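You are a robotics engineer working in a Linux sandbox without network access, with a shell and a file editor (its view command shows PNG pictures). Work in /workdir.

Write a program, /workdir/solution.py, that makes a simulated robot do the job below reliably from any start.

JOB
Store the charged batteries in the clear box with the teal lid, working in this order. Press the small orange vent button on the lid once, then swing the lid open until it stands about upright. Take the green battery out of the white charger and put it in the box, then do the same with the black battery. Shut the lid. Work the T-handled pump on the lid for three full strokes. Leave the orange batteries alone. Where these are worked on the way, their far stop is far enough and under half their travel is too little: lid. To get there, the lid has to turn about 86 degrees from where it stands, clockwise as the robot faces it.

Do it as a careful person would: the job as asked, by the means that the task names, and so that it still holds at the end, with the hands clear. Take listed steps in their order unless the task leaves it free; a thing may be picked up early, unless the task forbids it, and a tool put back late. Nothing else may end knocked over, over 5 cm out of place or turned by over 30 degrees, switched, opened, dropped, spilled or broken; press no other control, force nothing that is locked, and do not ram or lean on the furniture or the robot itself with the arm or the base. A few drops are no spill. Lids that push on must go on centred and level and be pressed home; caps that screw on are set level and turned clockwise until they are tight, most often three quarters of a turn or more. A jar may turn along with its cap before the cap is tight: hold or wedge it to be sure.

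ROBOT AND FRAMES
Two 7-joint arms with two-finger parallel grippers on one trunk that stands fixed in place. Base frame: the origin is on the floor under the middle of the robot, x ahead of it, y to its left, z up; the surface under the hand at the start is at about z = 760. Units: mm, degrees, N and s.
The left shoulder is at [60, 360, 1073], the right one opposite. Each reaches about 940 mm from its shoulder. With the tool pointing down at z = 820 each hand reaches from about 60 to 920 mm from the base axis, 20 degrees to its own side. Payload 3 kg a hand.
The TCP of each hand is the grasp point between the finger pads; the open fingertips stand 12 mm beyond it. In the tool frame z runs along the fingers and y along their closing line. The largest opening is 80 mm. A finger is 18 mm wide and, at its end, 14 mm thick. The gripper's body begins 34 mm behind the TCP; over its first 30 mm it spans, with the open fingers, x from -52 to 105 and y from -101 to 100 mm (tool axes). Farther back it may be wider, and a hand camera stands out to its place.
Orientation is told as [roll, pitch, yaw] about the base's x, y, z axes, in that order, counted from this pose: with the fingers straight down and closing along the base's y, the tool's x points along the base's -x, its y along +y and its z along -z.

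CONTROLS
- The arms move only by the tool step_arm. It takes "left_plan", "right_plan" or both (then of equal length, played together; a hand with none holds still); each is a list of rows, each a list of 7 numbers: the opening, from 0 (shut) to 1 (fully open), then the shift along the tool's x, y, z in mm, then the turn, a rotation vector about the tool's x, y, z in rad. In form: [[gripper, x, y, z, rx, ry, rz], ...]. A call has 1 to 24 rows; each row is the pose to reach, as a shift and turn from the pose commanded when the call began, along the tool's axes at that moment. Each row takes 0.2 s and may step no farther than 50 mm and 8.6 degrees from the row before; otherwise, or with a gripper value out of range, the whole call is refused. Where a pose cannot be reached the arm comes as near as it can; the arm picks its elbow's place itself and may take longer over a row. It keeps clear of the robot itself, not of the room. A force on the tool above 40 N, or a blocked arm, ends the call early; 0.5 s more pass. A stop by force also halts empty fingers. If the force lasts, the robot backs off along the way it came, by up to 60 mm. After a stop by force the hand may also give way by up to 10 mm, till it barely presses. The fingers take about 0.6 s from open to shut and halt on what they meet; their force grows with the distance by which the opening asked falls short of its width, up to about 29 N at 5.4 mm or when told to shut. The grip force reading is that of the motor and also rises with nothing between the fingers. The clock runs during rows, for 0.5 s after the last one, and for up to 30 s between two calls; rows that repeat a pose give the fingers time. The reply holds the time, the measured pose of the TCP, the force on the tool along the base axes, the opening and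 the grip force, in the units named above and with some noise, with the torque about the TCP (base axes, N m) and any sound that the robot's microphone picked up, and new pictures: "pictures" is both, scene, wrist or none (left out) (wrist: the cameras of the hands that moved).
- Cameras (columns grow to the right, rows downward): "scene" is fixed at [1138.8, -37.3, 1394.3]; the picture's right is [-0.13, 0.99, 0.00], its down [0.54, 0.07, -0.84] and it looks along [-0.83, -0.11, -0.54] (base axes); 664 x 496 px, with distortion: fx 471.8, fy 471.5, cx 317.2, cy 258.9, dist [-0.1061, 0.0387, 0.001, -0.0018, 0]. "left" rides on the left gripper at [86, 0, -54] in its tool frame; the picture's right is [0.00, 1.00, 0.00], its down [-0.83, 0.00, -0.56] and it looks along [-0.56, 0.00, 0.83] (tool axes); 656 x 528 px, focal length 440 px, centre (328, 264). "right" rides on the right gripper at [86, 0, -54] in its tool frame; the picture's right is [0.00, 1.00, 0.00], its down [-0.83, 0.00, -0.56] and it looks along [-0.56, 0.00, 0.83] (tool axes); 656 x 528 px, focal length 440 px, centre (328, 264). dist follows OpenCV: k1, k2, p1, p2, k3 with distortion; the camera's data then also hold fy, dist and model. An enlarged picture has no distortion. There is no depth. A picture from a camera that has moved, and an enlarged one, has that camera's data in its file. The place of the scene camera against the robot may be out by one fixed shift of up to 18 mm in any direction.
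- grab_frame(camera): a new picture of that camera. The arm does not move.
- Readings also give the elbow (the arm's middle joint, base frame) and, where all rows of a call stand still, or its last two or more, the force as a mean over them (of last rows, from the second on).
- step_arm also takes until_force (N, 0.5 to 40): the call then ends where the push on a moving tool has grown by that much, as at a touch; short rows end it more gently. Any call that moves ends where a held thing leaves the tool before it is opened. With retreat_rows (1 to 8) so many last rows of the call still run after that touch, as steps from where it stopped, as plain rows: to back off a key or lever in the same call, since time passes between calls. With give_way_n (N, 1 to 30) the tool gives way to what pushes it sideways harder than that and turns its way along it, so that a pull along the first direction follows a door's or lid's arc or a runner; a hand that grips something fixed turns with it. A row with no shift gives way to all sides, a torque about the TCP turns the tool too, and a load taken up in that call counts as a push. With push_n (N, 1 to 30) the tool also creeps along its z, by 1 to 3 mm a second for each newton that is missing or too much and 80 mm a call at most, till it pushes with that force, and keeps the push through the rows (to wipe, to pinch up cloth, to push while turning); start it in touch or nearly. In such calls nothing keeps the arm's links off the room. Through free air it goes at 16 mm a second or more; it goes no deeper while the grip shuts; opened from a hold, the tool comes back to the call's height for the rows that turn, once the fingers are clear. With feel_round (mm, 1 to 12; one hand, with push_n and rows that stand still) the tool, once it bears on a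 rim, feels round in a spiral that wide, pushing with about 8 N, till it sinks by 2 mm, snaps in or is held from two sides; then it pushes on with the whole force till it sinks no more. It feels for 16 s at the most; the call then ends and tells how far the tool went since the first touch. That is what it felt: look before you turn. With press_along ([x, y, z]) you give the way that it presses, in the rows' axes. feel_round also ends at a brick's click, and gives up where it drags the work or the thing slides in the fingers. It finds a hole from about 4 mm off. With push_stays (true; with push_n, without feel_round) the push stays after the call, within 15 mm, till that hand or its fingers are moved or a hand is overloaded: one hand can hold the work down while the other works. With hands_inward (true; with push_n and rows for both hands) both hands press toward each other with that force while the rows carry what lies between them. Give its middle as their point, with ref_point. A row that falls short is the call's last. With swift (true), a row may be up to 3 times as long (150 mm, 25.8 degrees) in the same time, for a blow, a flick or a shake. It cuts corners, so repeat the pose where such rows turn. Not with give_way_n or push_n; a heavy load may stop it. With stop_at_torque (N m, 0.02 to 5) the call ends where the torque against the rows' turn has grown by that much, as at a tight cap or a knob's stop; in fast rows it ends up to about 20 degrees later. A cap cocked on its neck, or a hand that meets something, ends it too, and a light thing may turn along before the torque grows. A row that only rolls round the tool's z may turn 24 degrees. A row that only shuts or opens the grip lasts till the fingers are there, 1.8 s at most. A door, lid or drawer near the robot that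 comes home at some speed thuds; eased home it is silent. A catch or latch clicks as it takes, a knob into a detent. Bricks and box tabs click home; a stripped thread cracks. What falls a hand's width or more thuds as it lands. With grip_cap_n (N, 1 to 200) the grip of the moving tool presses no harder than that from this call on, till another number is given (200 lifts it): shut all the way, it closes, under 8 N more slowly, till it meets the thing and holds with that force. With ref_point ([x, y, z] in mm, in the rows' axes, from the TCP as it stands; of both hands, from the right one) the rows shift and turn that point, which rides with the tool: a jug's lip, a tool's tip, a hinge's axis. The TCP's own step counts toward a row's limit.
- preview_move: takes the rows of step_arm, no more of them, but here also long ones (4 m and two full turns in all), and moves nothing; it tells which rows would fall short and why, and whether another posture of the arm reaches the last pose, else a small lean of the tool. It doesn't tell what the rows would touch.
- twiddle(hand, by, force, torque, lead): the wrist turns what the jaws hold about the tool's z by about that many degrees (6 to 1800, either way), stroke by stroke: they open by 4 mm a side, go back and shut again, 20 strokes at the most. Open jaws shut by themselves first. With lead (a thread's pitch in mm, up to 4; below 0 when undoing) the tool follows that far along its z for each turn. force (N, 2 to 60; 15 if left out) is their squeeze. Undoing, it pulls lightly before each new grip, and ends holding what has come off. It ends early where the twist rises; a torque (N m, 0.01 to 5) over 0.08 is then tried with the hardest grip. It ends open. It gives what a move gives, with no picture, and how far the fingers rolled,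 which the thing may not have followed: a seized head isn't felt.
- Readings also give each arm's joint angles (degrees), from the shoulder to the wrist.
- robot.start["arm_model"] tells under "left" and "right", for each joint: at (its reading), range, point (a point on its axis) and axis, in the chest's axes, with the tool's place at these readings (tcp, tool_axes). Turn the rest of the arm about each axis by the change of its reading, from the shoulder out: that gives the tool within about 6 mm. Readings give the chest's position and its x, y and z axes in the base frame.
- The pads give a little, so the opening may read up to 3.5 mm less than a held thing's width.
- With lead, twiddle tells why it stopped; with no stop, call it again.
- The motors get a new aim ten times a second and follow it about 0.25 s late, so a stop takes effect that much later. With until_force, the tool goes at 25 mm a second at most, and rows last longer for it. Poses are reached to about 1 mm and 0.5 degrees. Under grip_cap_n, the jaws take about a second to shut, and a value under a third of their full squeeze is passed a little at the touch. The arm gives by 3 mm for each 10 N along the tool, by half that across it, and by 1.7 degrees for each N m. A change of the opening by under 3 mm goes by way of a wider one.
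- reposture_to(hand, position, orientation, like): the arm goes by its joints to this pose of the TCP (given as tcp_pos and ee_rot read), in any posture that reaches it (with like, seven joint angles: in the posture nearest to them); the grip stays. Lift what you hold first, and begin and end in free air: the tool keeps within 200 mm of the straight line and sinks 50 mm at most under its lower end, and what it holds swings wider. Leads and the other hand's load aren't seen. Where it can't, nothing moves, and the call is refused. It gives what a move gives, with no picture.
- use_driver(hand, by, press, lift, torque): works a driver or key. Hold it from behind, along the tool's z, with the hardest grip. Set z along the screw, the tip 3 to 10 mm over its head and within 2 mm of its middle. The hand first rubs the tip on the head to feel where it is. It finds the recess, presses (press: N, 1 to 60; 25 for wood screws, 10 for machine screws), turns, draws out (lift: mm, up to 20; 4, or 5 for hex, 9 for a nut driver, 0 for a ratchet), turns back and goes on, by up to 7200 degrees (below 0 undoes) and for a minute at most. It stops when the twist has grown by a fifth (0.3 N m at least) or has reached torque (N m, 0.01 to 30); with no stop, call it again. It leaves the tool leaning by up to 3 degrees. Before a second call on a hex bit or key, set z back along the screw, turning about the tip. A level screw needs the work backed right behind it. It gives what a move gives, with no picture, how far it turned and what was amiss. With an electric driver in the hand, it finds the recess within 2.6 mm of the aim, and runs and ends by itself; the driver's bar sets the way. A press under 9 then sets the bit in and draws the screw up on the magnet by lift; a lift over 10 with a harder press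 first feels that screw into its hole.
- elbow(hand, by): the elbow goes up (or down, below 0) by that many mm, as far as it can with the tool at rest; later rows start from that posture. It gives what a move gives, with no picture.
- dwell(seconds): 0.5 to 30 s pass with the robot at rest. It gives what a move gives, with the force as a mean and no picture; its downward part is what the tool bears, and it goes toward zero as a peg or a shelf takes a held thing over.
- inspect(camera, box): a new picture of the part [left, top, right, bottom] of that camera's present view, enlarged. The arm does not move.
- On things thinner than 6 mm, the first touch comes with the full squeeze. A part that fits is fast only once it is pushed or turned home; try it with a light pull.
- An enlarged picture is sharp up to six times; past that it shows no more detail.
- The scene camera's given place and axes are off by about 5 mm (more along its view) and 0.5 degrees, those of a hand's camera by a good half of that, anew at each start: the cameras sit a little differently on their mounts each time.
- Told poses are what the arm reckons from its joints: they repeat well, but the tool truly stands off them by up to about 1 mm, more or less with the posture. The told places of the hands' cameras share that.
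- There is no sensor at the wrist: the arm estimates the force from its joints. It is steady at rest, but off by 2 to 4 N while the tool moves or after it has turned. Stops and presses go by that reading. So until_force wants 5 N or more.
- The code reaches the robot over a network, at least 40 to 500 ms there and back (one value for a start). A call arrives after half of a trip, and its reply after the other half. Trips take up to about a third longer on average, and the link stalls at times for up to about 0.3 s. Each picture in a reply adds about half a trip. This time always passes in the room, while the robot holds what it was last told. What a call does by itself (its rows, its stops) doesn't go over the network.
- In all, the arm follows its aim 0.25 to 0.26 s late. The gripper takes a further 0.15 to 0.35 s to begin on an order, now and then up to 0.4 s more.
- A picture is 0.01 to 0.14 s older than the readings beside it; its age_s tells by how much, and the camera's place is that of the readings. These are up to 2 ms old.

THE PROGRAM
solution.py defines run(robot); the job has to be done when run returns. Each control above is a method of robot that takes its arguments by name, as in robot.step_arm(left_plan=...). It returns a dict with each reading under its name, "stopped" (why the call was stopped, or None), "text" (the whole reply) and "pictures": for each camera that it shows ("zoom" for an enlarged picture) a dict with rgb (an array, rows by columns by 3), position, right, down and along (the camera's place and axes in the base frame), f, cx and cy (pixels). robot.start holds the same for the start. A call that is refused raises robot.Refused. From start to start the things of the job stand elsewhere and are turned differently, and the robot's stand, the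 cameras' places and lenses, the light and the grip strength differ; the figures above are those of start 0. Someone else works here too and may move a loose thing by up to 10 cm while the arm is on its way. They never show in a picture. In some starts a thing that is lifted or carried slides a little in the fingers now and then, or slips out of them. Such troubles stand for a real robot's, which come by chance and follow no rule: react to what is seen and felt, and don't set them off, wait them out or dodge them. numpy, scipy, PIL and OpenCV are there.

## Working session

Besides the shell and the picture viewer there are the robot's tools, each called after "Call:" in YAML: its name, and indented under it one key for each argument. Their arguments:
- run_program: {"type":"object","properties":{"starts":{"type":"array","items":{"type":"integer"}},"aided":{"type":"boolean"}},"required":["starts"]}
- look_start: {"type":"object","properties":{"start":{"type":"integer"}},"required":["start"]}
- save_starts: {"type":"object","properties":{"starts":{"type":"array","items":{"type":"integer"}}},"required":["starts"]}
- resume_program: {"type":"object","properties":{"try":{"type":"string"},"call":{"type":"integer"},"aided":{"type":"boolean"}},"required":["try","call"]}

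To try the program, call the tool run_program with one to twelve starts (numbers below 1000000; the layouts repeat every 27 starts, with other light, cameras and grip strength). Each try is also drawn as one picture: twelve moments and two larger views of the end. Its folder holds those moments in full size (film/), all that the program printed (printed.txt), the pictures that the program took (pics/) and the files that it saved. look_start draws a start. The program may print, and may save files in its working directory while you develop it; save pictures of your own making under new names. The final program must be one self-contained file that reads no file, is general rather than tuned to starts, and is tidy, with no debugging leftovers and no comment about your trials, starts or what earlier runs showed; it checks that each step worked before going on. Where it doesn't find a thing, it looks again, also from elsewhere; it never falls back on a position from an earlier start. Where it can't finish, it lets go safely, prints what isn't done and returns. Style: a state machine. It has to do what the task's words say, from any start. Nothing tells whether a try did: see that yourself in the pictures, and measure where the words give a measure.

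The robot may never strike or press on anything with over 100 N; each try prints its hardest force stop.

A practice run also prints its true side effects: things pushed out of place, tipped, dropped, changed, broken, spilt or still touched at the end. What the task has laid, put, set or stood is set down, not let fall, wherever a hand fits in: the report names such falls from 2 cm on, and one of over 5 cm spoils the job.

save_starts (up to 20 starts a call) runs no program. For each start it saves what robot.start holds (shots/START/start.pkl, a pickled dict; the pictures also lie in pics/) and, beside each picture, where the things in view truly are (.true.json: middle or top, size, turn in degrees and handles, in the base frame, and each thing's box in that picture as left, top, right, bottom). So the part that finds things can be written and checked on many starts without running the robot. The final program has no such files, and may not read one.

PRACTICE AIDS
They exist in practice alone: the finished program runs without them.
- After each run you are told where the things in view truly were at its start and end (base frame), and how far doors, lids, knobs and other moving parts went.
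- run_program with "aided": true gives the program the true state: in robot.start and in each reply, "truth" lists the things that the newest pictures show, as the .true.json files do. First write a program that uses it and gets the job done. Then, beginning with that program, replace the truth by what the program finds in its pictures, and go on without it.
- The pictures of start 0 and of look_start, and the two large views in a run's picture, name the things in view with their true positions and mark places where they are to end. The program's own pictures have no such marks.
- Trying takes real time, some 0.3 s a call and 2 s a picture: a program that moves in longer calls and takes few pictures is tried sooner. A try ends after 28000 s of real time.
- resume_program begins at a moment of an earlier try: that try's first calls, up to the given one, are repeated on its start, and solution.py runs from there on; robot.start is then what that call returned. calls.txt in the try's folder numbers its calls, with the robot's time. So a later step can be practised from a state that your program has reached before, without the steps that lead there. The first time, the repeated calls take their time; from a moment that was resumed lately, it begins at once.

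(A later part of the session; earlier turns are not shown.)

View /tmp/m.jpg

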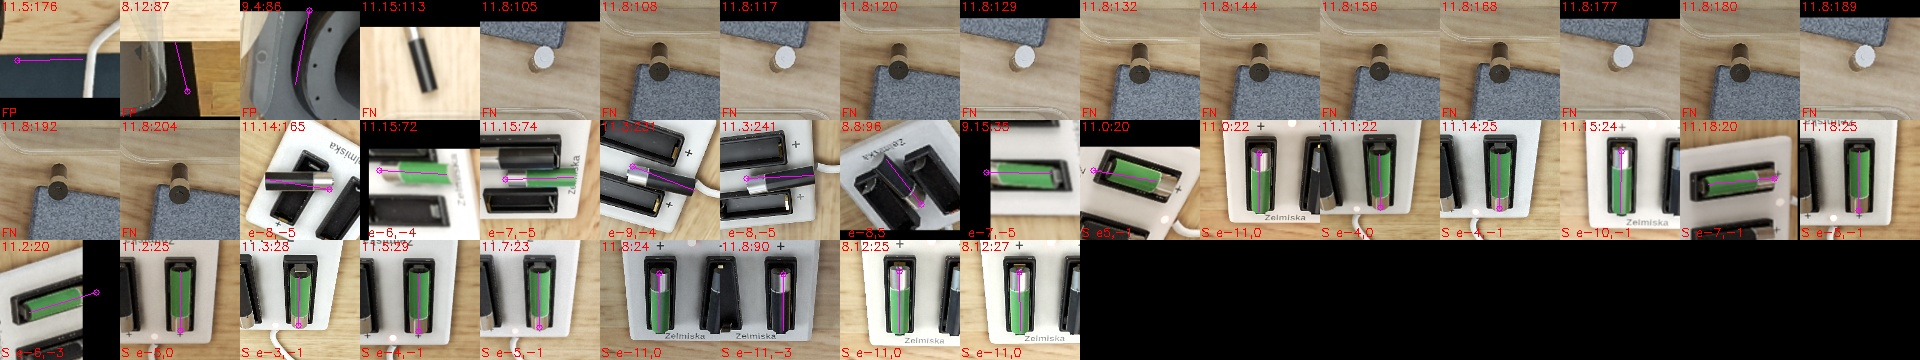

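```bash
cd /workdir && wc -l src/*.py && cat src/a_things.py src/b_vision.py
```

```text
  213 src/a_things.py
  353 src/b_vision.py
  360 src/c_arm.py
  446 src/d_job.py
 1372 total
"""Store the two charged batteries in the vacuum box.

A state machine (class Job) vents and opens the box, moves the green and then
the black battery into it, shuts the lid and pumps three strokes. Things are
found by fitting their shapes to the pictures, and are looked at again just
before they are touched. Every path is tried on a model of the arm first.

Lengths are in mm and angles in degrees. A pose is (x, y, z, facing, lean):
facing is the heading of the hand's camera side, and lean tips the fingers
toward that side, about their closing line.
"""
import enum
import itertools
import operator
from typing import NamedTuple

import cv2
import numpy as np
from scipy.spatial.transform import Rotation

DESK = 760.0
HOVER = DESK + 340            # at this height the hand turns freely over the open lid
ALOFT = DESK + 510            # at this height the hands come to the work and leave it
WIDE = 80.0                   # the gripper's full opening
STROKES = 3
FREE_STEP, CARRY_STEP = 45.0, 25.0    # length of a row, with empty fingers and with a battery
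GATE = np.array([420.0, 0.0, ALOFT, 180.0, 0.0])   # the pose between parking and the work

# The box, as (from the hinge toward the tab, along the hinge, height).
HINGE = np.array([0.0, 0.0, DESK + 94])
MIDDLE = np.array([83.0, 0.0, DESK + 4])
RIM = DESK + 88
INSIDE = 71.0                 # from the middle to a wall
BUTTON = np.array([125.0, 45.0, DESK + 104])
TAB = np.array([177.0, 0.0, DESK + 93])
TAB_WIDTH = 50.0
HANDLE = np.array([73.0, 0.0, DESK + 172])
HANDLE_WIDTH = 16.0
PUMP_TRAVEL = 40.0
UPRIGHT = 90.0
AJAR = 2.5                    # a lid that is seen above this angle is not shut

# The charger and its batteries.
BAY_OFFSET = 22.0
BAY_TOP = DESK + 22
SEATED = DESK + 26            # height of a battery's axis in its bay
CELL_WIDTH = 13.5
CELL_LENGTH = 50.0
SLEEVE_LENGTH = 35.0          # the coloured part of a battery; the rest is its bright cap

# The fingers, along the tool from the TCP.
FINGERTIP = 12.0
GROOVE = 3.0
PALM = 34.0

# The opening for a battery, by the angle between its length and the hand's facing.
# At the narrowest one the fingertips land on the walls of a bay.
OPENINGS = {0: CELL_WIDTH + 7, 25: 31.0, 50: 50.0, 75: 76.0, 90: 76.0}

SCORE = operator.itemgetter(0)        # candidates are ranked as (score, candidate)


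class Setback(Exception):
    """A step did not work; it may be tried again after a new look."""


# --------------------------------------------------------------------------
# Shapes
# --------------------------------------------------------------------------

CORNERS = np.array(list(itertools.product((-1.0, 1.0), repeat=3)))
ROUNDING = np.array(list(itertools.product((0.0, 1.0), repeat=3))[1:])
ROUNDING /= np.linalg.norm(ROUNDING, axis=1, keepdims=True)


def turn(axis, angle):
    return Rotation.from_euler(axis, angle, degrees=True).as_matrix()


def wrap(angle):
    return (angle + 180.0) % 360.0 - 180.0


def bearing(x, y):
    return np.degrees(np.arctan2(y, x))


def apart(a, b):
    """Distance between two places, seen from above."""
    return float(np.hypot(a[0] - b[0], a[1] - b[1]))


def square(span, step):
    """Rows and columns of level points round the origin."""
    steps = np.arange(-span, span + 0.1, step)
    return np.stack(np.meshgrid(steps, steps, [0.0], indexing="ij"), -1)[:, :, 0]


def lattice(span, step):
    return square(span, step).reshape(-1, 3)


def block(low, high, radius):
    """Points whose hull is a block with rounded edges."""
    low, high = np.array(low, float), np.array(high, float)
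    reach = (high - low) / 2 - radius + radius * ROUNDING
    return ((low + high) / 2 + CORNERS[:, None] * reach).reshape(-1, 3)


def rod(centre, axis, length, width):
    """Points whose hull is a cylinder along axis 0, 1 or 2."""
    angles = np.linspace(0, 2 * np.pi, 16, endpoint=False)
    points = [(end * length, width * np.cos(a), width * np.sin(a))
              for end in (-1, 1) for a in angles]
    return np.roll(points, axis, 1) / 2 + centre


# The slab has points along its length, so that a part of it can be drawn
# when the rest is behind the camera.
LID_PARTS = (
    np.vstack([block((9.5, -78, RIM - 1), (end, 78, RIM + 12), 5.5) for end in (60, 110, 161.5)]),
    block((156, -24.7, RIM + 1), (185, 24.7, RIM + 9), 2.2),
    rod(HANDLE, 1, 60, HANDLE_WIDTH))
HINGE_PART = block((-6.5, -24.5, RIM - 22), (7, 24.5, RIM), 2)
BARREL_PART = rod((HANDLE[0], 0, RIM + 38), 2, 52, 32)
PLATE_PART = block((-50, -50, DESK + 10), (50, 50, DESK + 14), 2)
PAD_PART = np.array(
    [(side * (2.65 + 6.8 * np.cos(a)), WIDE / 2 + y, 5 + 6.8 * np.sin(a))
     for side in (-1, 1) for a in np.linspace(0, np.pi / 2, 5) for y in (0.3, 8.95)]
    + [(x, WIDE / 2 + y, -5.8) for x in (-9.45, 9.45) for y in (0.3, 8.7)])


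class Box(NamedTuple):
    """The middle of the hinge, the heading of the tab and the lid's angle."""
    x: float
    y: float
    heading: float
    angle: float

    def on_body(self, points):
        return np.asarray(points) @ turn("z", self.heading).T + (self.x, self.y, 0)

    def on_lid(self, points):
        return self.on_body((points - HINGE) @ turn("y", -self.angle).T + HINGE)

    @property
    def middle(self):
        return self.on_body(MIDDLE)

    def centred(self, place):
        x, y = np.asarray(place[:2]) - self.middle[:2] + (self.x, self.y)
        return self._replace(x=x, y=y)

    def holds(self, place):
        offset = (place - self.middle) @ turn("z", self.heading)
        return bool(np.abs(offset[:2]).max() < INSIDE + 2)

    def shape(self):
        """The teal solids, and those that may hide them."""
        teal = [self.on_lid(part) for part in LID_PARTS] + [self.on_body(HINGE_PART)]
        return teal, [self.on_lid(BARREL_PART)]

    def blocks(self):
        """Blocks (frame, low, high) to keep clear of: the walls, and the parts of the lid."""
        walls = [(self.on_body, (x, -72, DESK), (x + 5, 72, RIM)) for x in (7, 154)]
        walls += [(self.on_body, (11, y, DESK), (155, y + 5, RIM)) for y in (-76, 71)]
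        return walls, [(self.on_lid, (0, -77, RIM), (160, 77, RIM + 12)),
                       (self.on_lid, (160, -25, RIM), (184, 25, RIM + 10)),
                       (self.on_lid, (57, -16, RIM), (89, 16, RIM + 64)),
                       (self.on_lid, HANDLE - (8, 30, 8), HANDLE + (8, 30, 8))]


class Charger(NamedTuple):
    """The point between the bays, and the heading of their length."""
    x: float
    y: float
    heading: float

    def on_body(self, points):
        return np.asarray(points) @ turn("z", self.heading).T + (self.x, self.y, 0)

    def bears(self, places):
        offset = (places - self.on_body((0, 0, 0))) @ turn("z", self.heading)
        return np.abs(offset[..., :2]).max(-1) < 50

    def contacts(self):
        """Spots at the ends of the bays, where the contacts stand up."""
        ends = [(x, y, BAY_TOP) for x in (-27, 27) for y in (-BAY_OFFSET, BAY_OFFSET)]
        return self.on_body(np.vstack([lattice(3, 1.5) + end for end in ends]))

    def shape(self):
        """The black bays, and the batteries that may hide them."""
        sides = (-BAY_OFFSET, BAY_OFFSET)
        bays = [block((-30, y - 11.1, DESK + 12), (30, y + 11.1, BAY_TOP), 1.6) for y in sides]
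        cells = [rod((0, y, SEATED), 0, CELL_LENGTH + 2, CELL_WIDTH) for y in sides]
        return [self.on_body(bay) for bay in bays], [self.on_body(cell) for cell in cells]


class Cell(NamedTuple):
    """A battery: its middle, the heading of its length, and whether it is in a bay."""
    place: np.ndarray
    heading: float
    seated: bool
    clutter: np.ndarray = np.zeros((0, 3))    # spots near it that would stop a fingertip

    def skew(self, grasp):
        return round(abs(wrap(2 * (grasp[3] - self.heading))) / 2)

    def clutter_under(self, grasp):
        """How many such spots the fingertips would come down on."""
        along, across, _ = np.abs((self.clutter - grasp[:3]) @ turn("z", grasp[3])).T
        return np.sum((along < 10) & (np.abs(across - OPENINGS[self.skew(grasp)] / 2 - 8) < 8))

# --------------------------------------------------------------------------
# Seeing
# --------------------------------------------------------------------------

class View:
    """A picture with its camera, and maps of the colours that matter."""

    def __init__(self, picture, place=None, axes=None):
        told_axes = [picture[key] for key in ("right", "down", "along")]
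        self.place = np.array(picture["position"] if place is None else place, float)
        self.axes = np.array(told_axes if axes is None else axes, float)
        self.focal = np.array([picture["f"], picture.get("fy") or picture["f"]], float)
        self.centre = np.array([picture["cx"], picture["cy"]]) - 0.5
        dist = picture.get("dist")
        self.dist = np.zeros(5) if dist is None else np.array(dist, float)

        rgb = cv2.GaussianBlur(np.asarray(picture["rgb"], np.float32), (0, 0), 0.7)
        red, green, blue = cv2.split(rgb)
        level = (red + green + blue) / 3 + 20
        tint = (green - red + 0.3 * (green - blue)) / level     # about 0 for wood and for greys
        tint -= np.median(tint[level > np.percentile(level, 60) - 1])
        self.teal = np.clip(tint / 0.25 + 0.15, 0, 1)
        self.green = (green - np.maximum(red, blue)) / level
        self.orange = (red - green) / level
        self.warm = (red - blue) / level
        self.light = red / np.float32(np.percentile(red[::4, ::4], 85) + 1)
        self.dark = np.clip((150 - np.maximum(np.maximum(red, green), blue)) / 110, 0, 1)
        self.clear = np.zeros_like(red)
        self.clear[4:-4, 4:-4] = 1

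    def depth(self, points):
        return (points - self.place) @ self.axes[2]

    def project(self, points):
        local = (points - self.place) @ self.axes.T
        depth = np.maximum(local[..., 2], 1.0)
        x, y = local[..., 0] / depth, local[..., 1] / depth
        if self.dist.any():
            k1, k2, p1, p2, k3 = self.dist
            r = np.minimum(x * x + y * y, 1.5)
            x, y = (x * k + 2 * p1 * x * y + p2 * (r + 2 * x * x),
                    y * k + 2 * p2 * x * y + p1 * (r + 2 * y * y))
        return np.stack([x, y], -1) * self.focal + self.centre

    def ground(self, pixels, height):
        """Where the rays through these pixels pass the given height."""
        flat = (np.reshape(pixels, (-1, 1, 2)) - self.centre) / self.focal
        flat = cv2.undistortPoints(flat, np.eye(3), self.dist)[:, 0]
        rays = flat @ self.axes[:2] + self.axes[2]
        return self.place + rays * (height - self.place[2]) / np.minimum(rays[:, 2:], -1e-3)

    def cover(self, solids):
        """A map that is 1 where these solids show, and 0 elsewhere."""
        image = np.zeros_like(self.clear)
        for solid in solids:
            pixels = np.round(self.project(solid)).astype(np.int32)
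            cv2.fillConvexPoly(image, cv2.convexHull(pixels), 1)
        return image

    def at(self, image, points):
        return sample(image, self.project(points))


def sample(image, pixels):
    x, y = (np.atleast_2d(pixels[..., k]).astype(np.float32) for k in (0, 1))
    return cv2.remap(image, x, y, cv2.INTER_LINEAR).reshape(pixels.shape[:-1])


def blobs(mask, least_area):
    found = cv2.findContours(mask.astype(np.uint8), cv2.RETR_EXTERNAL, cv2.CHAIN_APPROX_NONE)[0]
    return [blob for blob in found if cv2.contourArea(blob) >= least_area]


def within_reach(place):
    return 200 < place[0] < 1000 and abs(place[1]) < 600


class Outline:
    """Evenly spaced points on the outline that convex solids have in a view."""

    def __init__(self, view, solids, covers):
        points = np.vstack(solids + covers)
        pixels, depth = view.project(points), view.depth(points)
        owner = np.repeat(np.arange(len(solids + covers)), [len(s) for s in solids + covers])
        hulls = {}
        for n in np.unique(owner):
            mine = np.flatnonzero((owner == n) & (depth > 20))
            if len(mine) > 3:
                order = cv2.convexHull(pixels[mine].astype(np.float32), returnPoints=False)
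                ring = mine[order[:, 0]]
                sides = pixels[np.roll(ring, -1)] - pixels[ring]
                length = np.linalg.norm(sides, axis=1) + 1e-9
                hulls[n] = ring, sides[:, ::-1] * (1, -1) / length[:, None], length
        rows = [np.zeros((0, 5))]
        for n in sorted(set(hulls) & set(range(len(solids)))):
            ring, normal, length = hulls[n]
            way = np.r_[0, np.cumsum(length)]
            marks = np.arange(0, way[-1], np.clip(3.0, way[-1] / 1500, way[-1] / 30))
            side = np.searchsorted(way, marks, "right").clip(1, len(ring)) - 1
            a, b, share = ring[side], np.roll(ring, -1)[side], (marks - way[side]) / length[side]
            spots = pixels[a] + (pixels[b] - pixels[a]) * share[:, None]
            free = np.ones(len(marks), bool)
            for other, out, _ in (hull for m, hull in hulls.items() if m != n):
                free &= (spots @ out.T - (out * pixels[other]).sum(1)).max(1) > 2
            share = share * depth[a] / (share * depth[a] + (1 - share) * depth[b])
            rows.append(np.column_stack([a, b, share, normal[side]])[free])
        rows = np.vstack(rows)
        self.ends, self.share, self.normal = rows[:, :2].T.astype(int), rows[:, 2:3], rows[:, 3:]

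    def on(self, solids):
        """The same points on solids that may have moved a little."""
        first, second = np.vstack(solids)[self.ends]
        return first + (second - first) * self.share


def slide_outline(view, image, shape, shifts, slack):
    """The shift at which a shape stands out best in a colour map, and how well."""
    outline = Outline(view, *shape)
    some = slice(None, None, len(outline.normal) // 120 + 1)
    points, normal = outline.on(shape[0])[some], outline.normal[some]
    if len(points) < 10:
        return 0.0, np.zeros(3)
    across = normal * np.maximum(slack * view.focal[0] / view.depth(points), 1.5)[:, None]
    pixels = view.project(points + shifts[:, None])
    inner, outer = pixels - across, pixels + across
    seen = sample(view.clear, inner) * sample(view.clear, outer)
    contrast = (seen * (sample(image, inner) - sample(image, outer))).mean(1)
    best = np.argmax(contrast * (1 - 1e-3 * np.linalg.norm(shifts, axis=1)))
    return float(contrast[best]), shifts[best]


def fit_outline(view, image, shape, guess, spread, reaches):
    """Fit shape(values) to the edges of a colour map.

    Gives the values, the share of the visible outline that lies on an edge,
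    and the share of the outline that is visible.
    """
    guess, stiffness = np.array(guess, float), np.array(spread, float) ** -2
    values = guess.copy()
    for reach in reaches:
        solids, covers = shape(values)
        outline = Outline(view, solids, covers)
        if len(outline.normal) < 20:
            return guess, 0.0, 0.0
        pixels = view.project(outline.on(solids))
        steps = np.arange(-reach - 1, reach + 1.1, 0.5)
        lines = pixels[:, None] + steps[:, None] * outline.normal[:, None]
        seen = sample(view.clear, lines).min(1) > 0.9
        if seen.sum() < 20:
            return guess, 0.0, 0.0
        profile = sample(image, lines)
        drop = profile[:, :-4] - profile[:, 4:]
        near = np.abs(np.arange(drop.shape[1]) - drop.argmax(1)[:, None]) <= 3
        peak = near * np.clip(drop - drop.max(1, keepdims=True) / 2, 0, None) + 1e-9
        offset = peak @ steps[2:-2] / peak.sum(1)
        trust = seen * np.clip(drop.max(1) / 0.25 - 0.2, 0, 1)
        nudged = [view.project(outline.on(shape(values + nudge)[0]))
                  for nudge in 0.05 * np.eye(len(values))]
        slope = ((nudged - pixels) * outline.normal).sum(2).T / 0.05
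        change = np.zeros(len(values))
        for scale in reach / np.array([1, 2, 3, 4]):
            weight = 0.1 * trust / (1 + ((offset - slope @ change) / scale) ** 2) ** 2
            change = np.linalg.solve(slope.T * weight @ slope + np.diag(stiffness),
                                     slope.T @ (weight * offset) + stiffness * (guess - values))
        values += change
    leeway = 1.2 + view.focal[0] / view.depth(outline.on(solids))
    matched = (np.abs(offset - slope @ change) < leeway) & (trust > 0.4)
    return values, matched.sum() / seen.sum(), seen.mean()


class Mount(NamedTuple):
    """A hand camera's place and axes in the tool frame, and how sure they are."""
    place: np.ndarray
    axes: np.ndarray
    match: float


def calibrate(picture, tcp, tool):
    """Correct the told mount of a hand camera by where it sees the open finger pads."""
    told = [picture[key] for key in ("right", "down", "along")]
    view = View(picture, (picture["position"] - tcp) @ tool, np.array(told) @ tool)

    def twist(values):
        return Rotation.from_rotvec(view.axes[2] * values[3], degrees=True).as_matrix()

    def pads(values):
        return [PAD_PART * (1, side, 1) @ twist(values).T + values[:3] for side in (-1, 1)], []

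    toward = -view.place / np.linalg.norm(view.place)
    shifts = np.vstack([lattice(8, 0.5) @ view.axes + toward * far for far in range(-6, 7, 3)])
    shift = slide_outline(view, view.dark, pads(np.zeros(4)), shifts, 0.65)[1]
    values, match, _ = fit_outline(view, view.dark, pads, [*shift, 0], (5, 5, 5, 0.5), (6, 4, 3))
    if match < 0.6:
        return Mount(view.place, view.axes, 0.0)
    return Mount((view.place - values[:3]) @ twist(values), view.axes @ twist(values), match)


def fit_box(view, box, span, step):
    """Settle a guess of the box on its outline; also gives fit_outline's two shares."""
    shift = slide_outline(view, view.teal, box.shape(), lattice(span, step), 0.7 * step)[1]
    values, match, seen = fit_outline(
        view, view.teal, lambda values: Box(*values).shape(),
        box.centred(box.middle + shift), (6, 6, 4, 5 if box.angle else 1), (14, 8, 6, 5))
    box = Box(*values)
    return box._replace(angle=box.angle if box.angle > AJAR else 0.0), match, seen


def sees_button(view, box):
    spots = box.on_lid(BUTTON + lattice(4, 4))
    return bool(np.mean(view.at(view.orange, spots) > 0.4) > 0.7)


def track_box(view, box):
    """The box, if the view shows it about where it was."""
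    found, match, _ = fit_box(view, box, 9, 3)
    return found if match > 0.55 and apart(found.middle, box.middle) < 14 else None


def search_box(view, angles, known=None):
    """Look for the box all over a view. Gives a score up to about 1, and the box."""
    headings = range(0, 360, 15) if known is None else known.heading + np.arange(-45, 46, 15)
    guesses = []
    for blob, angle in itertools.product(blobs(view.teal * view.clear > 0.55, 400), angles):
        edge = view.ground(blob[::3], RIM + 10 + 80 * np.sin(np.radians(angle)))
        size = cv2.contourArea(edge[:, :2].astype(np.float32))
        if not within_reach(edge.mean(0)) or size < 2500:
            continue
        for heading in headings:
            box = Box(0, 0, heading, angle)
            box = box.centred(edge.mean(0) + box.middle - box.on_lid(LID_PARTS[0]).mean(0))
            contrast, shift = slide_outline(view, view.teal, box.shape(), lattice(70, 10), 7)
            guesses.append((contrast, box.centred(box.middle + shift)))
    results = [(0.0, None)]
    for _, guess in sorted(guesses, reverse=True)[:6]:
        box, match, seen = fit_box(view, guess, 8, 4)
        face = box.on_lid(lattice(50, 20) + (MIDDLE[0], 0, RIM + 6))
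        filled = view.at(view.teal * view.clear, face).sum() / (view.at(view.clear, face).sum() + 1)
        doubt = 0.7 if box.angle < 20 and not sees_button(view, box) else 1.0
        results.append((match * min(1, seen / 0.7) * min(1, filled / 0.6) * doubt, box))
    return max(results, key=SCORE)


def track_charger(view, charger):
    """The charger, if the view shows it about where it was."""
    dark = np.clip(1.1 - view.light / 0.8, 0, 1)
    shift = slide_outline(view, dark, charger.shape(), lattice(21, 1.5), 1.5)[1]
    values, match, seen = fit_outline(view, dark, lambda values: Charger(*values).shape(),
                                      np.add(charger, shift), (5, 5, 5), (5, 3, 2))
    steep = apart(view.place, values) < 1.8 * (view.place[2] - DESK)
    return Charger(*values) if steep and match > 0.6 and seen > 0.6 else None


def search_charger(view):
    """Look all over a view for two dark bays side by side on white."""
    grid = np.stack(np.meshgrid(np.arange(250, 1050, 2.5), np.arange(-600, 600, 2.5),
                                [BAY_TOP - 3], indexing="ij"), -1)[:, :, 0]
    white = np.clip(view.light / 0.8, 0, 1) * np.clip(1.4 - 2 * np.abs(view.warm), 0, 1)
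    dark = np.clip(1.3 - view.light / 0.6, 0, 1)
    pixels = view.project(grid)
    white, dark = sample(white * view.clear, pixels), sample(dark * view.clear, pixels)
    guesses = []
    for heading in range(-90, 90, 10):
        along, across, _ = np.moveaxis(square(60, 2.5) @ turn("z", heading), -1, 0)
        strips = ((dark, -BAY_OFFSET, 9), (dark, BAY_OFFSET, 9),
                  (white, 0, 5), (white, -42, 4), (white, 42, 4))
        score = 1.0
        for image, middle, half in strips:
            kernel = np.float32((np.abs(along) < 28) & (np.abs(across - middle) < half))
            score = score * cv2.filter2D(image, -1, kernel / kernel.sum())
        x, y, _ = grid.reshape(-1, 3)[score.argmax()]
        guesses.append((score.max(), Charger(x, y, heading)))
    score, guess = max(guesses)
    return track_charger(view, guess) if score > 0.15 else None


def seated_cell(view, colour, charger):
    """The battery of that colour, if it is in a bay. The black one shows by its bright cap."""
    def shade(image, side, first, last):
        spots = [(x, side + y, SEATED) for x in np.linspace(first, last, 5) for y in (-3, 0, 3)]
        return np.median(view.at(image, charger.on_body(spots)))

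    scores = {"green": [(0.12, None)], "black": [(0.17, None)]}
    for side in (-BAY_OFFSET, BAY_OFFSET):
        cell = Cell(charger.on_body((0, side, SEATED)), charger.heading, True)
        green = shade(view.green, side, -8, 8)
        cap = max(shade(view.light, side, 14, 23), shade(view.light, side, -23, -14))
        scores["green"].append((green, cell))
        scores["black"].append(((cap - shade(view.light, side, -8, 8)) * (green < 0.12), cell))
    return max(scores[colour], key=SCORE)[1]


def cell_clues(view, colour, box, charger):
    """Maps of what speaks for a battery's sleeve, for its cap, and for the ground round it."""
    bays, hollows = (view.cover([bay + grown * (bay - bay.mean(0)) for bay in charger.shape()[0]])
                     for grown in (0.15, -0.2))
    tinted = green = np.clip(view.green / 0.15 - 0.1, 0, 1)
    sleeve, cap = 1.5 * green - 0.5, np.zeros_like(green)
    if colour == "black":     # the bays are black too, so they tell only where they are not
        plate = view.cover([charger.on_body(PLATE_PART)]) * (1 - bays)
        bright = np.clip(view.light / 0.25 - 1.2, 0, 1)
        grey = np.clip(1 - np.abs(view.light - 0.6) / 0.3, -0.5, 1)
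        dark = np.clip(np.log(0.75 / (view.light + 0.01)) / 1.2 + 0.12 * plate, 0, 1)
        tinted = dark * (1 - green)
        sleeve = np.where(bays, -0.5 * bright - green, 1.5 * tinted - 0.5)
        cap = 0.25 * bright * hollows + 0.3 * grey * plate
    ground = np.clip(view.light / 0.3 - 0.7, 0, 1) * np.clip(1.3 - 1.3 * tinted, 0, 1)
    seen = view.clear * (1 - view.cover(box.shape()[0]))
    return sleeve * seen, cap * seen, 1.5 * np.where(bays, 0.9, ground) * seen


def cell_scores(clues, step, heading):
    """How well a battery of that heading fits at each point of the clues, seen from above."""
    along, across, _ = np.moveaxis(square(36, step) @ turn("z", heading), -1, 0)
    off = np.maximum(np.abs(along) - SLEEVE_LENGTH / 2, np.abs(across) - CELL_WIDTH / 2)
    parts = (off < 0,
             (np.abs(along - CELL_LENGTH / 2) < 7.5) & (np.abs(across) < 4.5),
             (off > 2.3) & (off < 9) & ((along < 0) | (np.abs(across) > 9)))
    return sum(cv2.filter2D(clue, -1, np.float32(part / part.sum()))
               for clue, part in zip(clues, parts)) - 1.5


def loose_cell(view, colour, box, charger, near):
    """The battery of that colour, if the view shows it lying loose. Far ones must be plainer."""
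    clues = cell_clues(view, colour, box, charger)
    place, heading, score = near, 0, 0.0
    searches = (390, 3, np.arange(0, 360, 15)), (54, 1, np.r_[-12:13:3, 168:193:3])
    for span, step, turns in searches:
        grid = square(span, step) + (*place[:2], DESK + 8)
        perched = charger.bears(grid)
        grid[perched, 2] = SEATED
        pixels = view.project(grid)
        flat = [sample(clue, pixels) for clue in clues]
        scores = np.array([cell_scores(flat, step, heading + angle) for angle in turns])
        distance = np.linalg.norm((grid - near)[..., :2], axis=-1)
        scores += 0.3 * perched - np.maximum(distance - 120, 0) / 1000
        inner = slice(32 // step, -32 // step)
        scores, grid = scores[:, inner, inner], grid[inner, inner]
        best, row, column = np.unravel_index(scores.argmax(), scores.shape)
        place, heading, score = grid[row, column], heading + turns[best], scores.max()
    if score < 0.35:
        return None
    clutter = charger.contacts() if charger.bears(place) else clutter_near(view, place)
    return Cell(place, heading, False, clutter)


def clutter_near(view, place):
    """Spots round a place that do not look like the bare desk."""
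    spots = lattice(66, 3) + (*place[:2], DESK + 6)
    warm = view.at(view.warm, spots)
    odd = np.abs(warm - np.percentile(warm, 75) - 0.09) > 0.26
    return spots[odd & (view.at(view.clear, spots) > 0.9)]
```

```bash
cd /workdir && cat src/c_arm.py
```

```text
# --------------------------------------------------------------------------
# Moving
# --------------------------------------------------------------------------

# Balls (x, y, z, radius) that cover the left hand and wrist, in the tool frame.
HAND_BALLS = np.array(
    [(0, y, -56, 20) for y in np.linspace(-82, 82, 7)]
    + [(0, y, -76, 26) for y in np.linspace(-78, 78, 5)]
    + [(0, y, -96, 30) for y in (-70, 0, 70)]
    + [(-38, y, z, 17) for y in (-8, 8) for z in (-68, -88)]
    + [(88, 0, -57, 21), (65, 0, -72, 12), (45, 0, -85, 12), (0, 60, -122, 30)]
    + [(0, 0, z, 48) for z in (-130, -175, -207, -245)], float)
# Balls (along, across, radius) that cover the forearm, from the wrist.
FOREARM_BALLS = np.array(
    [(0, 0, 56), (0, 40, 52), (0, 82, 50), (-50, 92, 36), (-90, 88, 35), (-130, 80, 35),
     (-175, 50, 45), (-220, 10, 56), (-270, 0, 58), (-330, 0, 60)], float)
# Balls that cover a finger, from its pad.
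FINGER_BALLS = ((-3, 7, 4, 8.5), (3, 7, 4, 8.5), (0, 11, -13, 13), (0, 18, -28, 13))
FINGER_PART = np.array([(x, y, z) for x in (-11, 11) for y, z in
                        ((-1, 13), (15, 13), (-1, -8), (30, -34), (8, -34))], float)
LOAD_PART = block((-30, -9, -3), (30, 9, 20), 4)


def pose_at(place, facing, lean):
    return np.array([*place, facing, lean], float)


def at_height(pose, height):
    return np.array([*pose[:2], height, *pose[3:]], float)


def raised(pose, by):
    return at_height(pose, pose[2] + by)


def ahead(pose, by):
    return pose + (*turn("z", pose[3])[:, 0] * by, 0, 0)


def tool_axes(poses):
    """The tool's axes, as columns, at one pose or at several."""
    angles = np.insert(poses[..., 3:], 1, 180.0, axis=-1)
    return Rotation.from_euler("ZXY", angles, degrees=True).as_matrix()


def strides(a, b, step, swing):
    """How many steps of that length and turn lie between two poses."""
    return max(np.linalg.norm((b - a)[:3]) / step, np.linalg.norm((b - a)[3:]) / swing)


def between(a, b, step, swing):
    """Evenly spaced poses after a, up to b."""
    return list(np.linspace(a, b, int(np.ceil(strides(a, b, step, swing))) + 1)[1:])


class Arm:
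    """A model of one arm that works on many postures at once."""

    def __init__(self, start, name):
        model = start["arm_model"][name]
        origin, chest = np.array(start["chest position"]), np.array(start["chest axes"])
        self.side = 1 if name == "left" else -1
        self.rest = np.array(model["at"])
        self.least, self.most = np.array(model["range"]).T
        self.points = model["point"] @ chest + origin
        self.axes = model["axis"] @ chest
        self.tcp = model["tcp"] @ chest + origin
        self.tool = (model["tool_axes"] @ chest).T

    def forward(self, joints):
        """The TCP, the tool's axes, and the point and axis of each joint."""
        turned = np.tile(np.eye(3), (len(joints), 1, 1))
        points, axes = [np.tile(self.points[0], (len(joints), 1))], []
        links = np.diff([*self.points, self.tcp], axis=0)
        for link, axis, angles in zip(links, self.axes, (joints - self.rest).T):
            axes.append(turned @ axis)
            turned = turned @ Rotation.from_rotvec(np.outer(angles, axis), degrees=True).as_matrix()
            points.append(points[-1] + turned @ link)
        return points[-1], turned @ self.tool, np.stack(points[:-1], 1), np.stack(axes, 1)

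    def reach(self, joints, poses):
        """The nearest postures for these poses, and by how much they miss."""
        goal = tool_axes(poses)
        for _ in range(3):
            tcp, tool, points, axes = self.forward(joints)
            miss = np.hstack([poses[:, :3] - tcp, 150 * np.cross(tool, goal, axis=1).sum(2)])
            slope = np.concatenate([np.cross(axes, tcp[:, None] - points), 300 * axes], 2)
            damped = slope.transpose(0, 2, 1) @ slope + 100 * np.eye(6)
            change = (slope @ np.linalg.solve(damped, miss[:, :, None]))[:, :, 0]
            joints = np.clip(joints + np.degrees(change), self.least, self.most)
        return joints, np.linalg.norm(miss, axis=1)

    def postures(self, pose, sways):
        """Postures for a high pose near the robot, with the elbow swayed to either side."""
        joints = np.array([(20 - sway, -12, sway, 100, 0, 90, 20) for sway in sways], float)
        for _ in range(4):
            joints, _ = self.reach(joints, np.tile(pose, (len(sways), 1)))
        return joints

    def leeway(self, joints):
        """Degrees left to a joint's stop, a stretched elbow or a folded wrist."""
        return np.column_stack([joints - self.least, self.most - joints,
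                                joints[:, 3] - 33, 145 - joints[:, 5]]).min(1)

    def balls(self, joints, extra):
        """Centres and radii of the extra balls on the tool, then of those on the arm."""
        tcp, tool, points, axes = self.forward(joints)
        hand = np.vstack([extra, HAND_BALLS * (1, self.side, 1, 1)])
        centres = [tcp[:, None] + hand[:, :3] @ tool.transpose(0, 2, 1),
                   points[:, 4:5] - self.side * FOREARM_BALLS[:, :2] @ axes[:, 4:6]]
        return np.concatenate(centres, 1), np.r_[hand[:, 3], FOREARM_BALLS[:, 2]]


class Hand:
    """One arm of the robot: its moves, its readings and its camera."""

    def __init__(self, robot, name):
        self.robot, self.name, self.reply = robot, name, robot.start
        self.arm = Arm(robot.start, name)
        self.mount = calibrate(robot.start["pictures"][name], *self.measured())
        self.parking = GATE + (0, 460 * self.arm.side, 0, 0, 0)
        self.pose, self.opening, self.sounds = self.parking, WIDE, ""
        self.view = self.viewed = None
        self.adopt_readings()

    def reading(self, key):
        return np.array(self.reply[f"{self.name}_{key}"], float)

    def measured(self):
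        turned = Rotation.from_euler("xyz", self.reading("ee_rot"), degrees=True).as_matrix()
        return self.reading("tcp_pos"), turned * (-1, 1, -1)

    def adopt_readings(self):
        """Take the measured pose as the commanded one."""
        place, self.tool = self.measured()
        facing = bearing(-self.tool[1, 1], self.tool[0, 1])
        lean = bearing(-self.tool[2, 2], self.tool[2, 0])
        self.pose = pose_at(place, self.pose[3] + wrap(facing - self.pose[3]), lean)

    @property
    def parked(self):
        return apart(self.pose, self.parking) < 50

    def grips(self, width):
        return bool(self.opening == 0 and -3.5 < self.reading("width") - width < 3)

    def play(self, poses, **options):
        """Play one row for each pose. Gives why the robot stopped early, or None."""
        self.sounds = ""
        for batch in np.array_split(poses, (len(poses) + 23) // 24):
            tools = tool_axes(batch)
            rows = np.column_stack([np.full(len(batch), self.opening / WIDE),
                                    (batch - self.pose)[:, :3] @ self.tool,
                                    Rotation.from_matrix(self.tool.T @ tools).as_rotvec()])
            self.reply = self.robot.step_arm(**{f"{self.name}_plan": rows.tolist()}, **options)
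            self.sounds += "".join(line for line in self.reply["text"].splitlines()
                                   if line.startswith("heard"))
            self.pose, self.tool = batch[-1], tools[-1]
            if self.reply["stopped"]:
                self.pose = batch[len(batch) // 2]
                self.adopt_readings()
                return self.reply["stopped"]
        return None

    def move(self, corners, step=FREE_STEP):
        """Go by straight lines through these poses, with that many mm to a row."""
        poses = []
        for a, b in zip([self.pose, *corners], corners):
            leg = between(a, b, step, 8.0)
            poses += leg + leg[-1:]
        self.settle(self.play(poses or [self.pose]))

    def glide(self, curve, rows):
        """Follow evenly spaced poses in so many rows, slowly at the beginning and the end."""
        curve = np.array([self.pose, *curve])
        progress = (1 - np.cos(np.linspace(0, np.pi, rows + 1)[1:])) / 2
        marks = np.linspace(0, 1, len(curve))
        self.settle(self.play(np.column_stack([np.interp(progress, marks, c) for c in curve.T])))

    def reposture(self, pose, joints):
        """Go by the joints from one high pose to another."""
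        self.reply = self.robot.reposture_to(hand=self.name, position=pose[:3].tolist(),
                                             orientation=[0, 0, 0], like=joints.tolist())
        self.pose = pose
        self.settle(self.reply["stopped"])

    def settle(self, stopped):
        """Check that a move got to its end, and keep the commanded pose true."""
        aim = self.pose
        self.adopt_readings()
        error = strides(aim, self.pose, 3.0, 1.5)
        if stopped or error > 4:
            raise Setback(stopped or f"the {self.name} hand fell short of its aim")
        if error < 1:
            self.pose, self.tool = aim, tool_axes(aim)

    def sink(self, height, force=8.0):
        """Go down to a height, slowly at the last. Tells whether a touch ended the move before."""
        brake = at_height(self.pose, min(height + 30, self.pose[2]))
        poses = between(self.pose, brake, 20, 8) + between(brake, at_height(brake, height), 2.5, 8)
        return bool(self.play(poses, until_force=force))

    def set_opening(self, opening, force=200):
        self.opening = opening
        self.play([self.pose] * 2, grip_cap_n=force)

    def look(self):
        """The view from this hand since its last move."""
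        if self.viewed is not self.reply:
            picture = self.robot.grab_frame(camera=self.name)["pictures"][self.name]
            self.view, self.viewed = self.view_of(picture), self.reply
        return self.view

    def view_of(self, picture):
        """A picture from this hand as it stands, without the fingers and their load."""
        tcp, tool = self.measured()
        view = View(picture, tcp + tool @ self.mount.place, self.mount.axes @ tool.T)
        finger = FINGER_PART + (0, self.reading("width") / 2, 0)
        parts = [finger, finger * (1, -1, 1)] + [LOAD_PART] * self.grips(CELL_WIDTH)
        view.clear *= 1 - view.cover([part @ tool.T + tcp for part in parts])
        return view


# --------------------------------------------------------------------------
# Planning
# --------------------------------------------------------------------------

class Route(NamedTuple):
    """How a hand gets to a piece of work, and the poses of that work."""
    hand: Hand
    gated: bool               # whether it begins at the gate, or where the hand is
    joints: np.ndarray        # the posture in which it begins
    way: list
    work: np.ndarray
    choice: tuple
    dislike: float


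def gaps(centres, radii, frame, low, high):
    """From each ball to a block whose corners are given in a thing's frame."""
    middle = np.add(low, high) / 2
    axes = frame(middle + np.eye(3)) - frame(middle)
    beyond = np.abs((centres - frame(middle)) @ axes.T) - np.subtract(high, middle)
    return np.linalg.norm(np.maximum(beyond, 0), axis=-1) - radii


def shortfall(value, wanted, unit):
    return (np.maximum(wanted - value, 0) / unit) ** 2


class Planner:
    """Picks the hand, the grasp and the way that keep farthest from everything."""

    HOPELESS = 1000.0
    DETOUR = 3.0              # what it costs to go by the gate

    def __init__(self, box, charger, opening, loaded):
        self.loaded = loaded
        self.fingers = [(x, side * (gap / 2 + y), z, radius) for x, y, z, radius in FINGER_BALLS
                        for side in (-1, 1) for gap in (opening, opening / 4)]
        if loaded:
            self.fingers.append((0, 0, FINGERTIP, CELL_LENGTH / 2))
        self.middle = GATE[:3] if box is None else box.middle
        self.walls, self.solids = ([], []) if box is None else box.blocks()
        sides = [self.middle[1]]
        if charger is not None:
            self.solids.append((charger.on_body, (-50, -50, DESK), (50, 50, SEATED + 7)))
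            sides.append(charger.y)
        self.zone = min(sides) - 120, max(sides) + 120

    def best(self, hands, choices, sways=(-55, -30, 0, 30, 55)):
        """The best route for one of the choices, which each give a dislike and the work's poses.

        The choices are first ranked as if nothing stood between the hand and
        the work; real ways are then tried for the best few.
        """
        starts = [(hand, False, hand.reading("joint angles")) for hand in hands if not hand.parked]
        if sways:
            starts += [(hand, True, joints) for hand in hands
                       for joints in hand.arm.postures(GATE, sways)]
        drafts = [Route(hand, gated, joints, [GATE if gated else hand.pose, work[0]],
                        work, choice, dislike + self.DETOUR * gated)
                  for hand, gated, joints in starts
                  for choice, (dislike, poses) in choices.items()
                  for work in self.windings(hand, np.array(poses))]
        routes = [draft._replace(way=way) for _, draft in self.ranked(drafts, True)[:8]
                  for way in self.ways(*draft.way)]
        cost, route = self.ranked(routes, False)[0]
        if cost > self.HOPELESS:
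            raise Setback("there is no clear way to the place")
        return route

    @staticmethod
    def windings(hand, work):
        """The work with its facing counted in each way that the wrist might allow."""
        whole_turns = [work + (0, 0, 0, 360 * n, 0) for n in range(-2, 3)]
        return [w for w in whole_turns if abs(w[0, 3] - 180 + 80 * hand.arm.side) < 210]

    def ways(self, start, goal):
        """Ways between two poses, at several heights, that rise, turn and sink at several spots."""
        if strides(start, goal, 30, 15) < 1:
            return [[start, goal]]
        spots = start[:2], self.middle[:2], goal[:2]
        heights = np.unique(np.maximum([RIM + 105, HOVER - 90, HOVER], min(start[2], goal[2])))
        return [[start, *(pose_at((*spots[n], height), *pose[3:])
                          for n, pose in zip(order, (start, start, goal, goal))), goal]
                for height in heights
                for order in itertools.combinations_with_replacement(range(3), 4)]

    def ranked(self, routes, draft):
        pairs = []
        for hand in dict.fromkeys(route.hand for route in routes):
            own = [route for route in routes if route.hand is hand]
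            pairs += zip(self.costs(hand.arm, own, draft), own)
        return sorted(pairs, key=SCORE)

    def costs(self, arm, routes, draft):
        """Play the routes on the arm's model, and add up what speaks against each."""
        paths, arrivals = [], np.zeros(len(routes))
        for k, route in enumerate(routes):
            corners = [*route.way, *route.work[1:]]
            legs = [between(a, b, 30, 12) for a, b in zip(corners, corners[1:])]
            paths.append(sum(legs, []))
            arrivals[k] = sum(map(len, legs[:len(route.way) - 1]))
        joints = np.array([route.joints for route in routes])
        costs = np.array([route.dislike for route in routes], float)
        lengths = np.array([len(path) for path in paths])
        for n in range(lengths.max()):
            live = np.flatnonzero((n < lengths) & (costs < self.HOPELESS))
            if not live.size:
                break
            poses = np.array([paths[k][n] for k in live])
            joints[live], miss = arm.reach(joints[live], poses)
            leeway = arm.leeway(joints[live])
            costs[live] += (0.03 + self.loaded * (poses[:, 2] - DESK) / 2000
                            + shortfall(leeway, 14, 8) + shortfall(leeway, 4, 1)
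                            + shortfall(-miss, -2, 0.25))
            if draft:
                live = live[n >= arrivals[live] - 1]
            if live.size:
                costs[live] += self.crowding(arm, joints[live], n >= arrivals[live])
        return costs

    def crowding(self, arm, joints, working):
        """How much too near to things each posture comes. At work the fingers may touch."""
        centres, radii = arm.balls(joints, self.fingers)
        excused = 1e3 * np.outer(working, np.arange(len(radii)) < len(self.fingers))
        x, y, z = np.moveaxis(centres, -1, 0)
        room = np.min([gaps(centres, radii, *wall) for wall in self.walls]
                      + [gaps(centres, radii, *solid) + excused for solid in self.solids]
                      + [z - radii - DESK + excused], axis=2)
        cost = ((shortfall(room, 35, 25) + shortfall(room, 2, 0.15)).sum(0)
                + shortfall(room[len(self.walls):], 14, 4).sum(0))

        # Tall things may stand beside the work, so the arm keeps over it where it can.
        stray = np.min([np.maximum(self.zone[0] - y, y - self.zone[1]),
                        x - self.middle[0], z - (DESK + 280), ALOFT - 30 - z], axis=0) + radii
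        return cost + shortfall(-stray.max(1), 0, 60)
```

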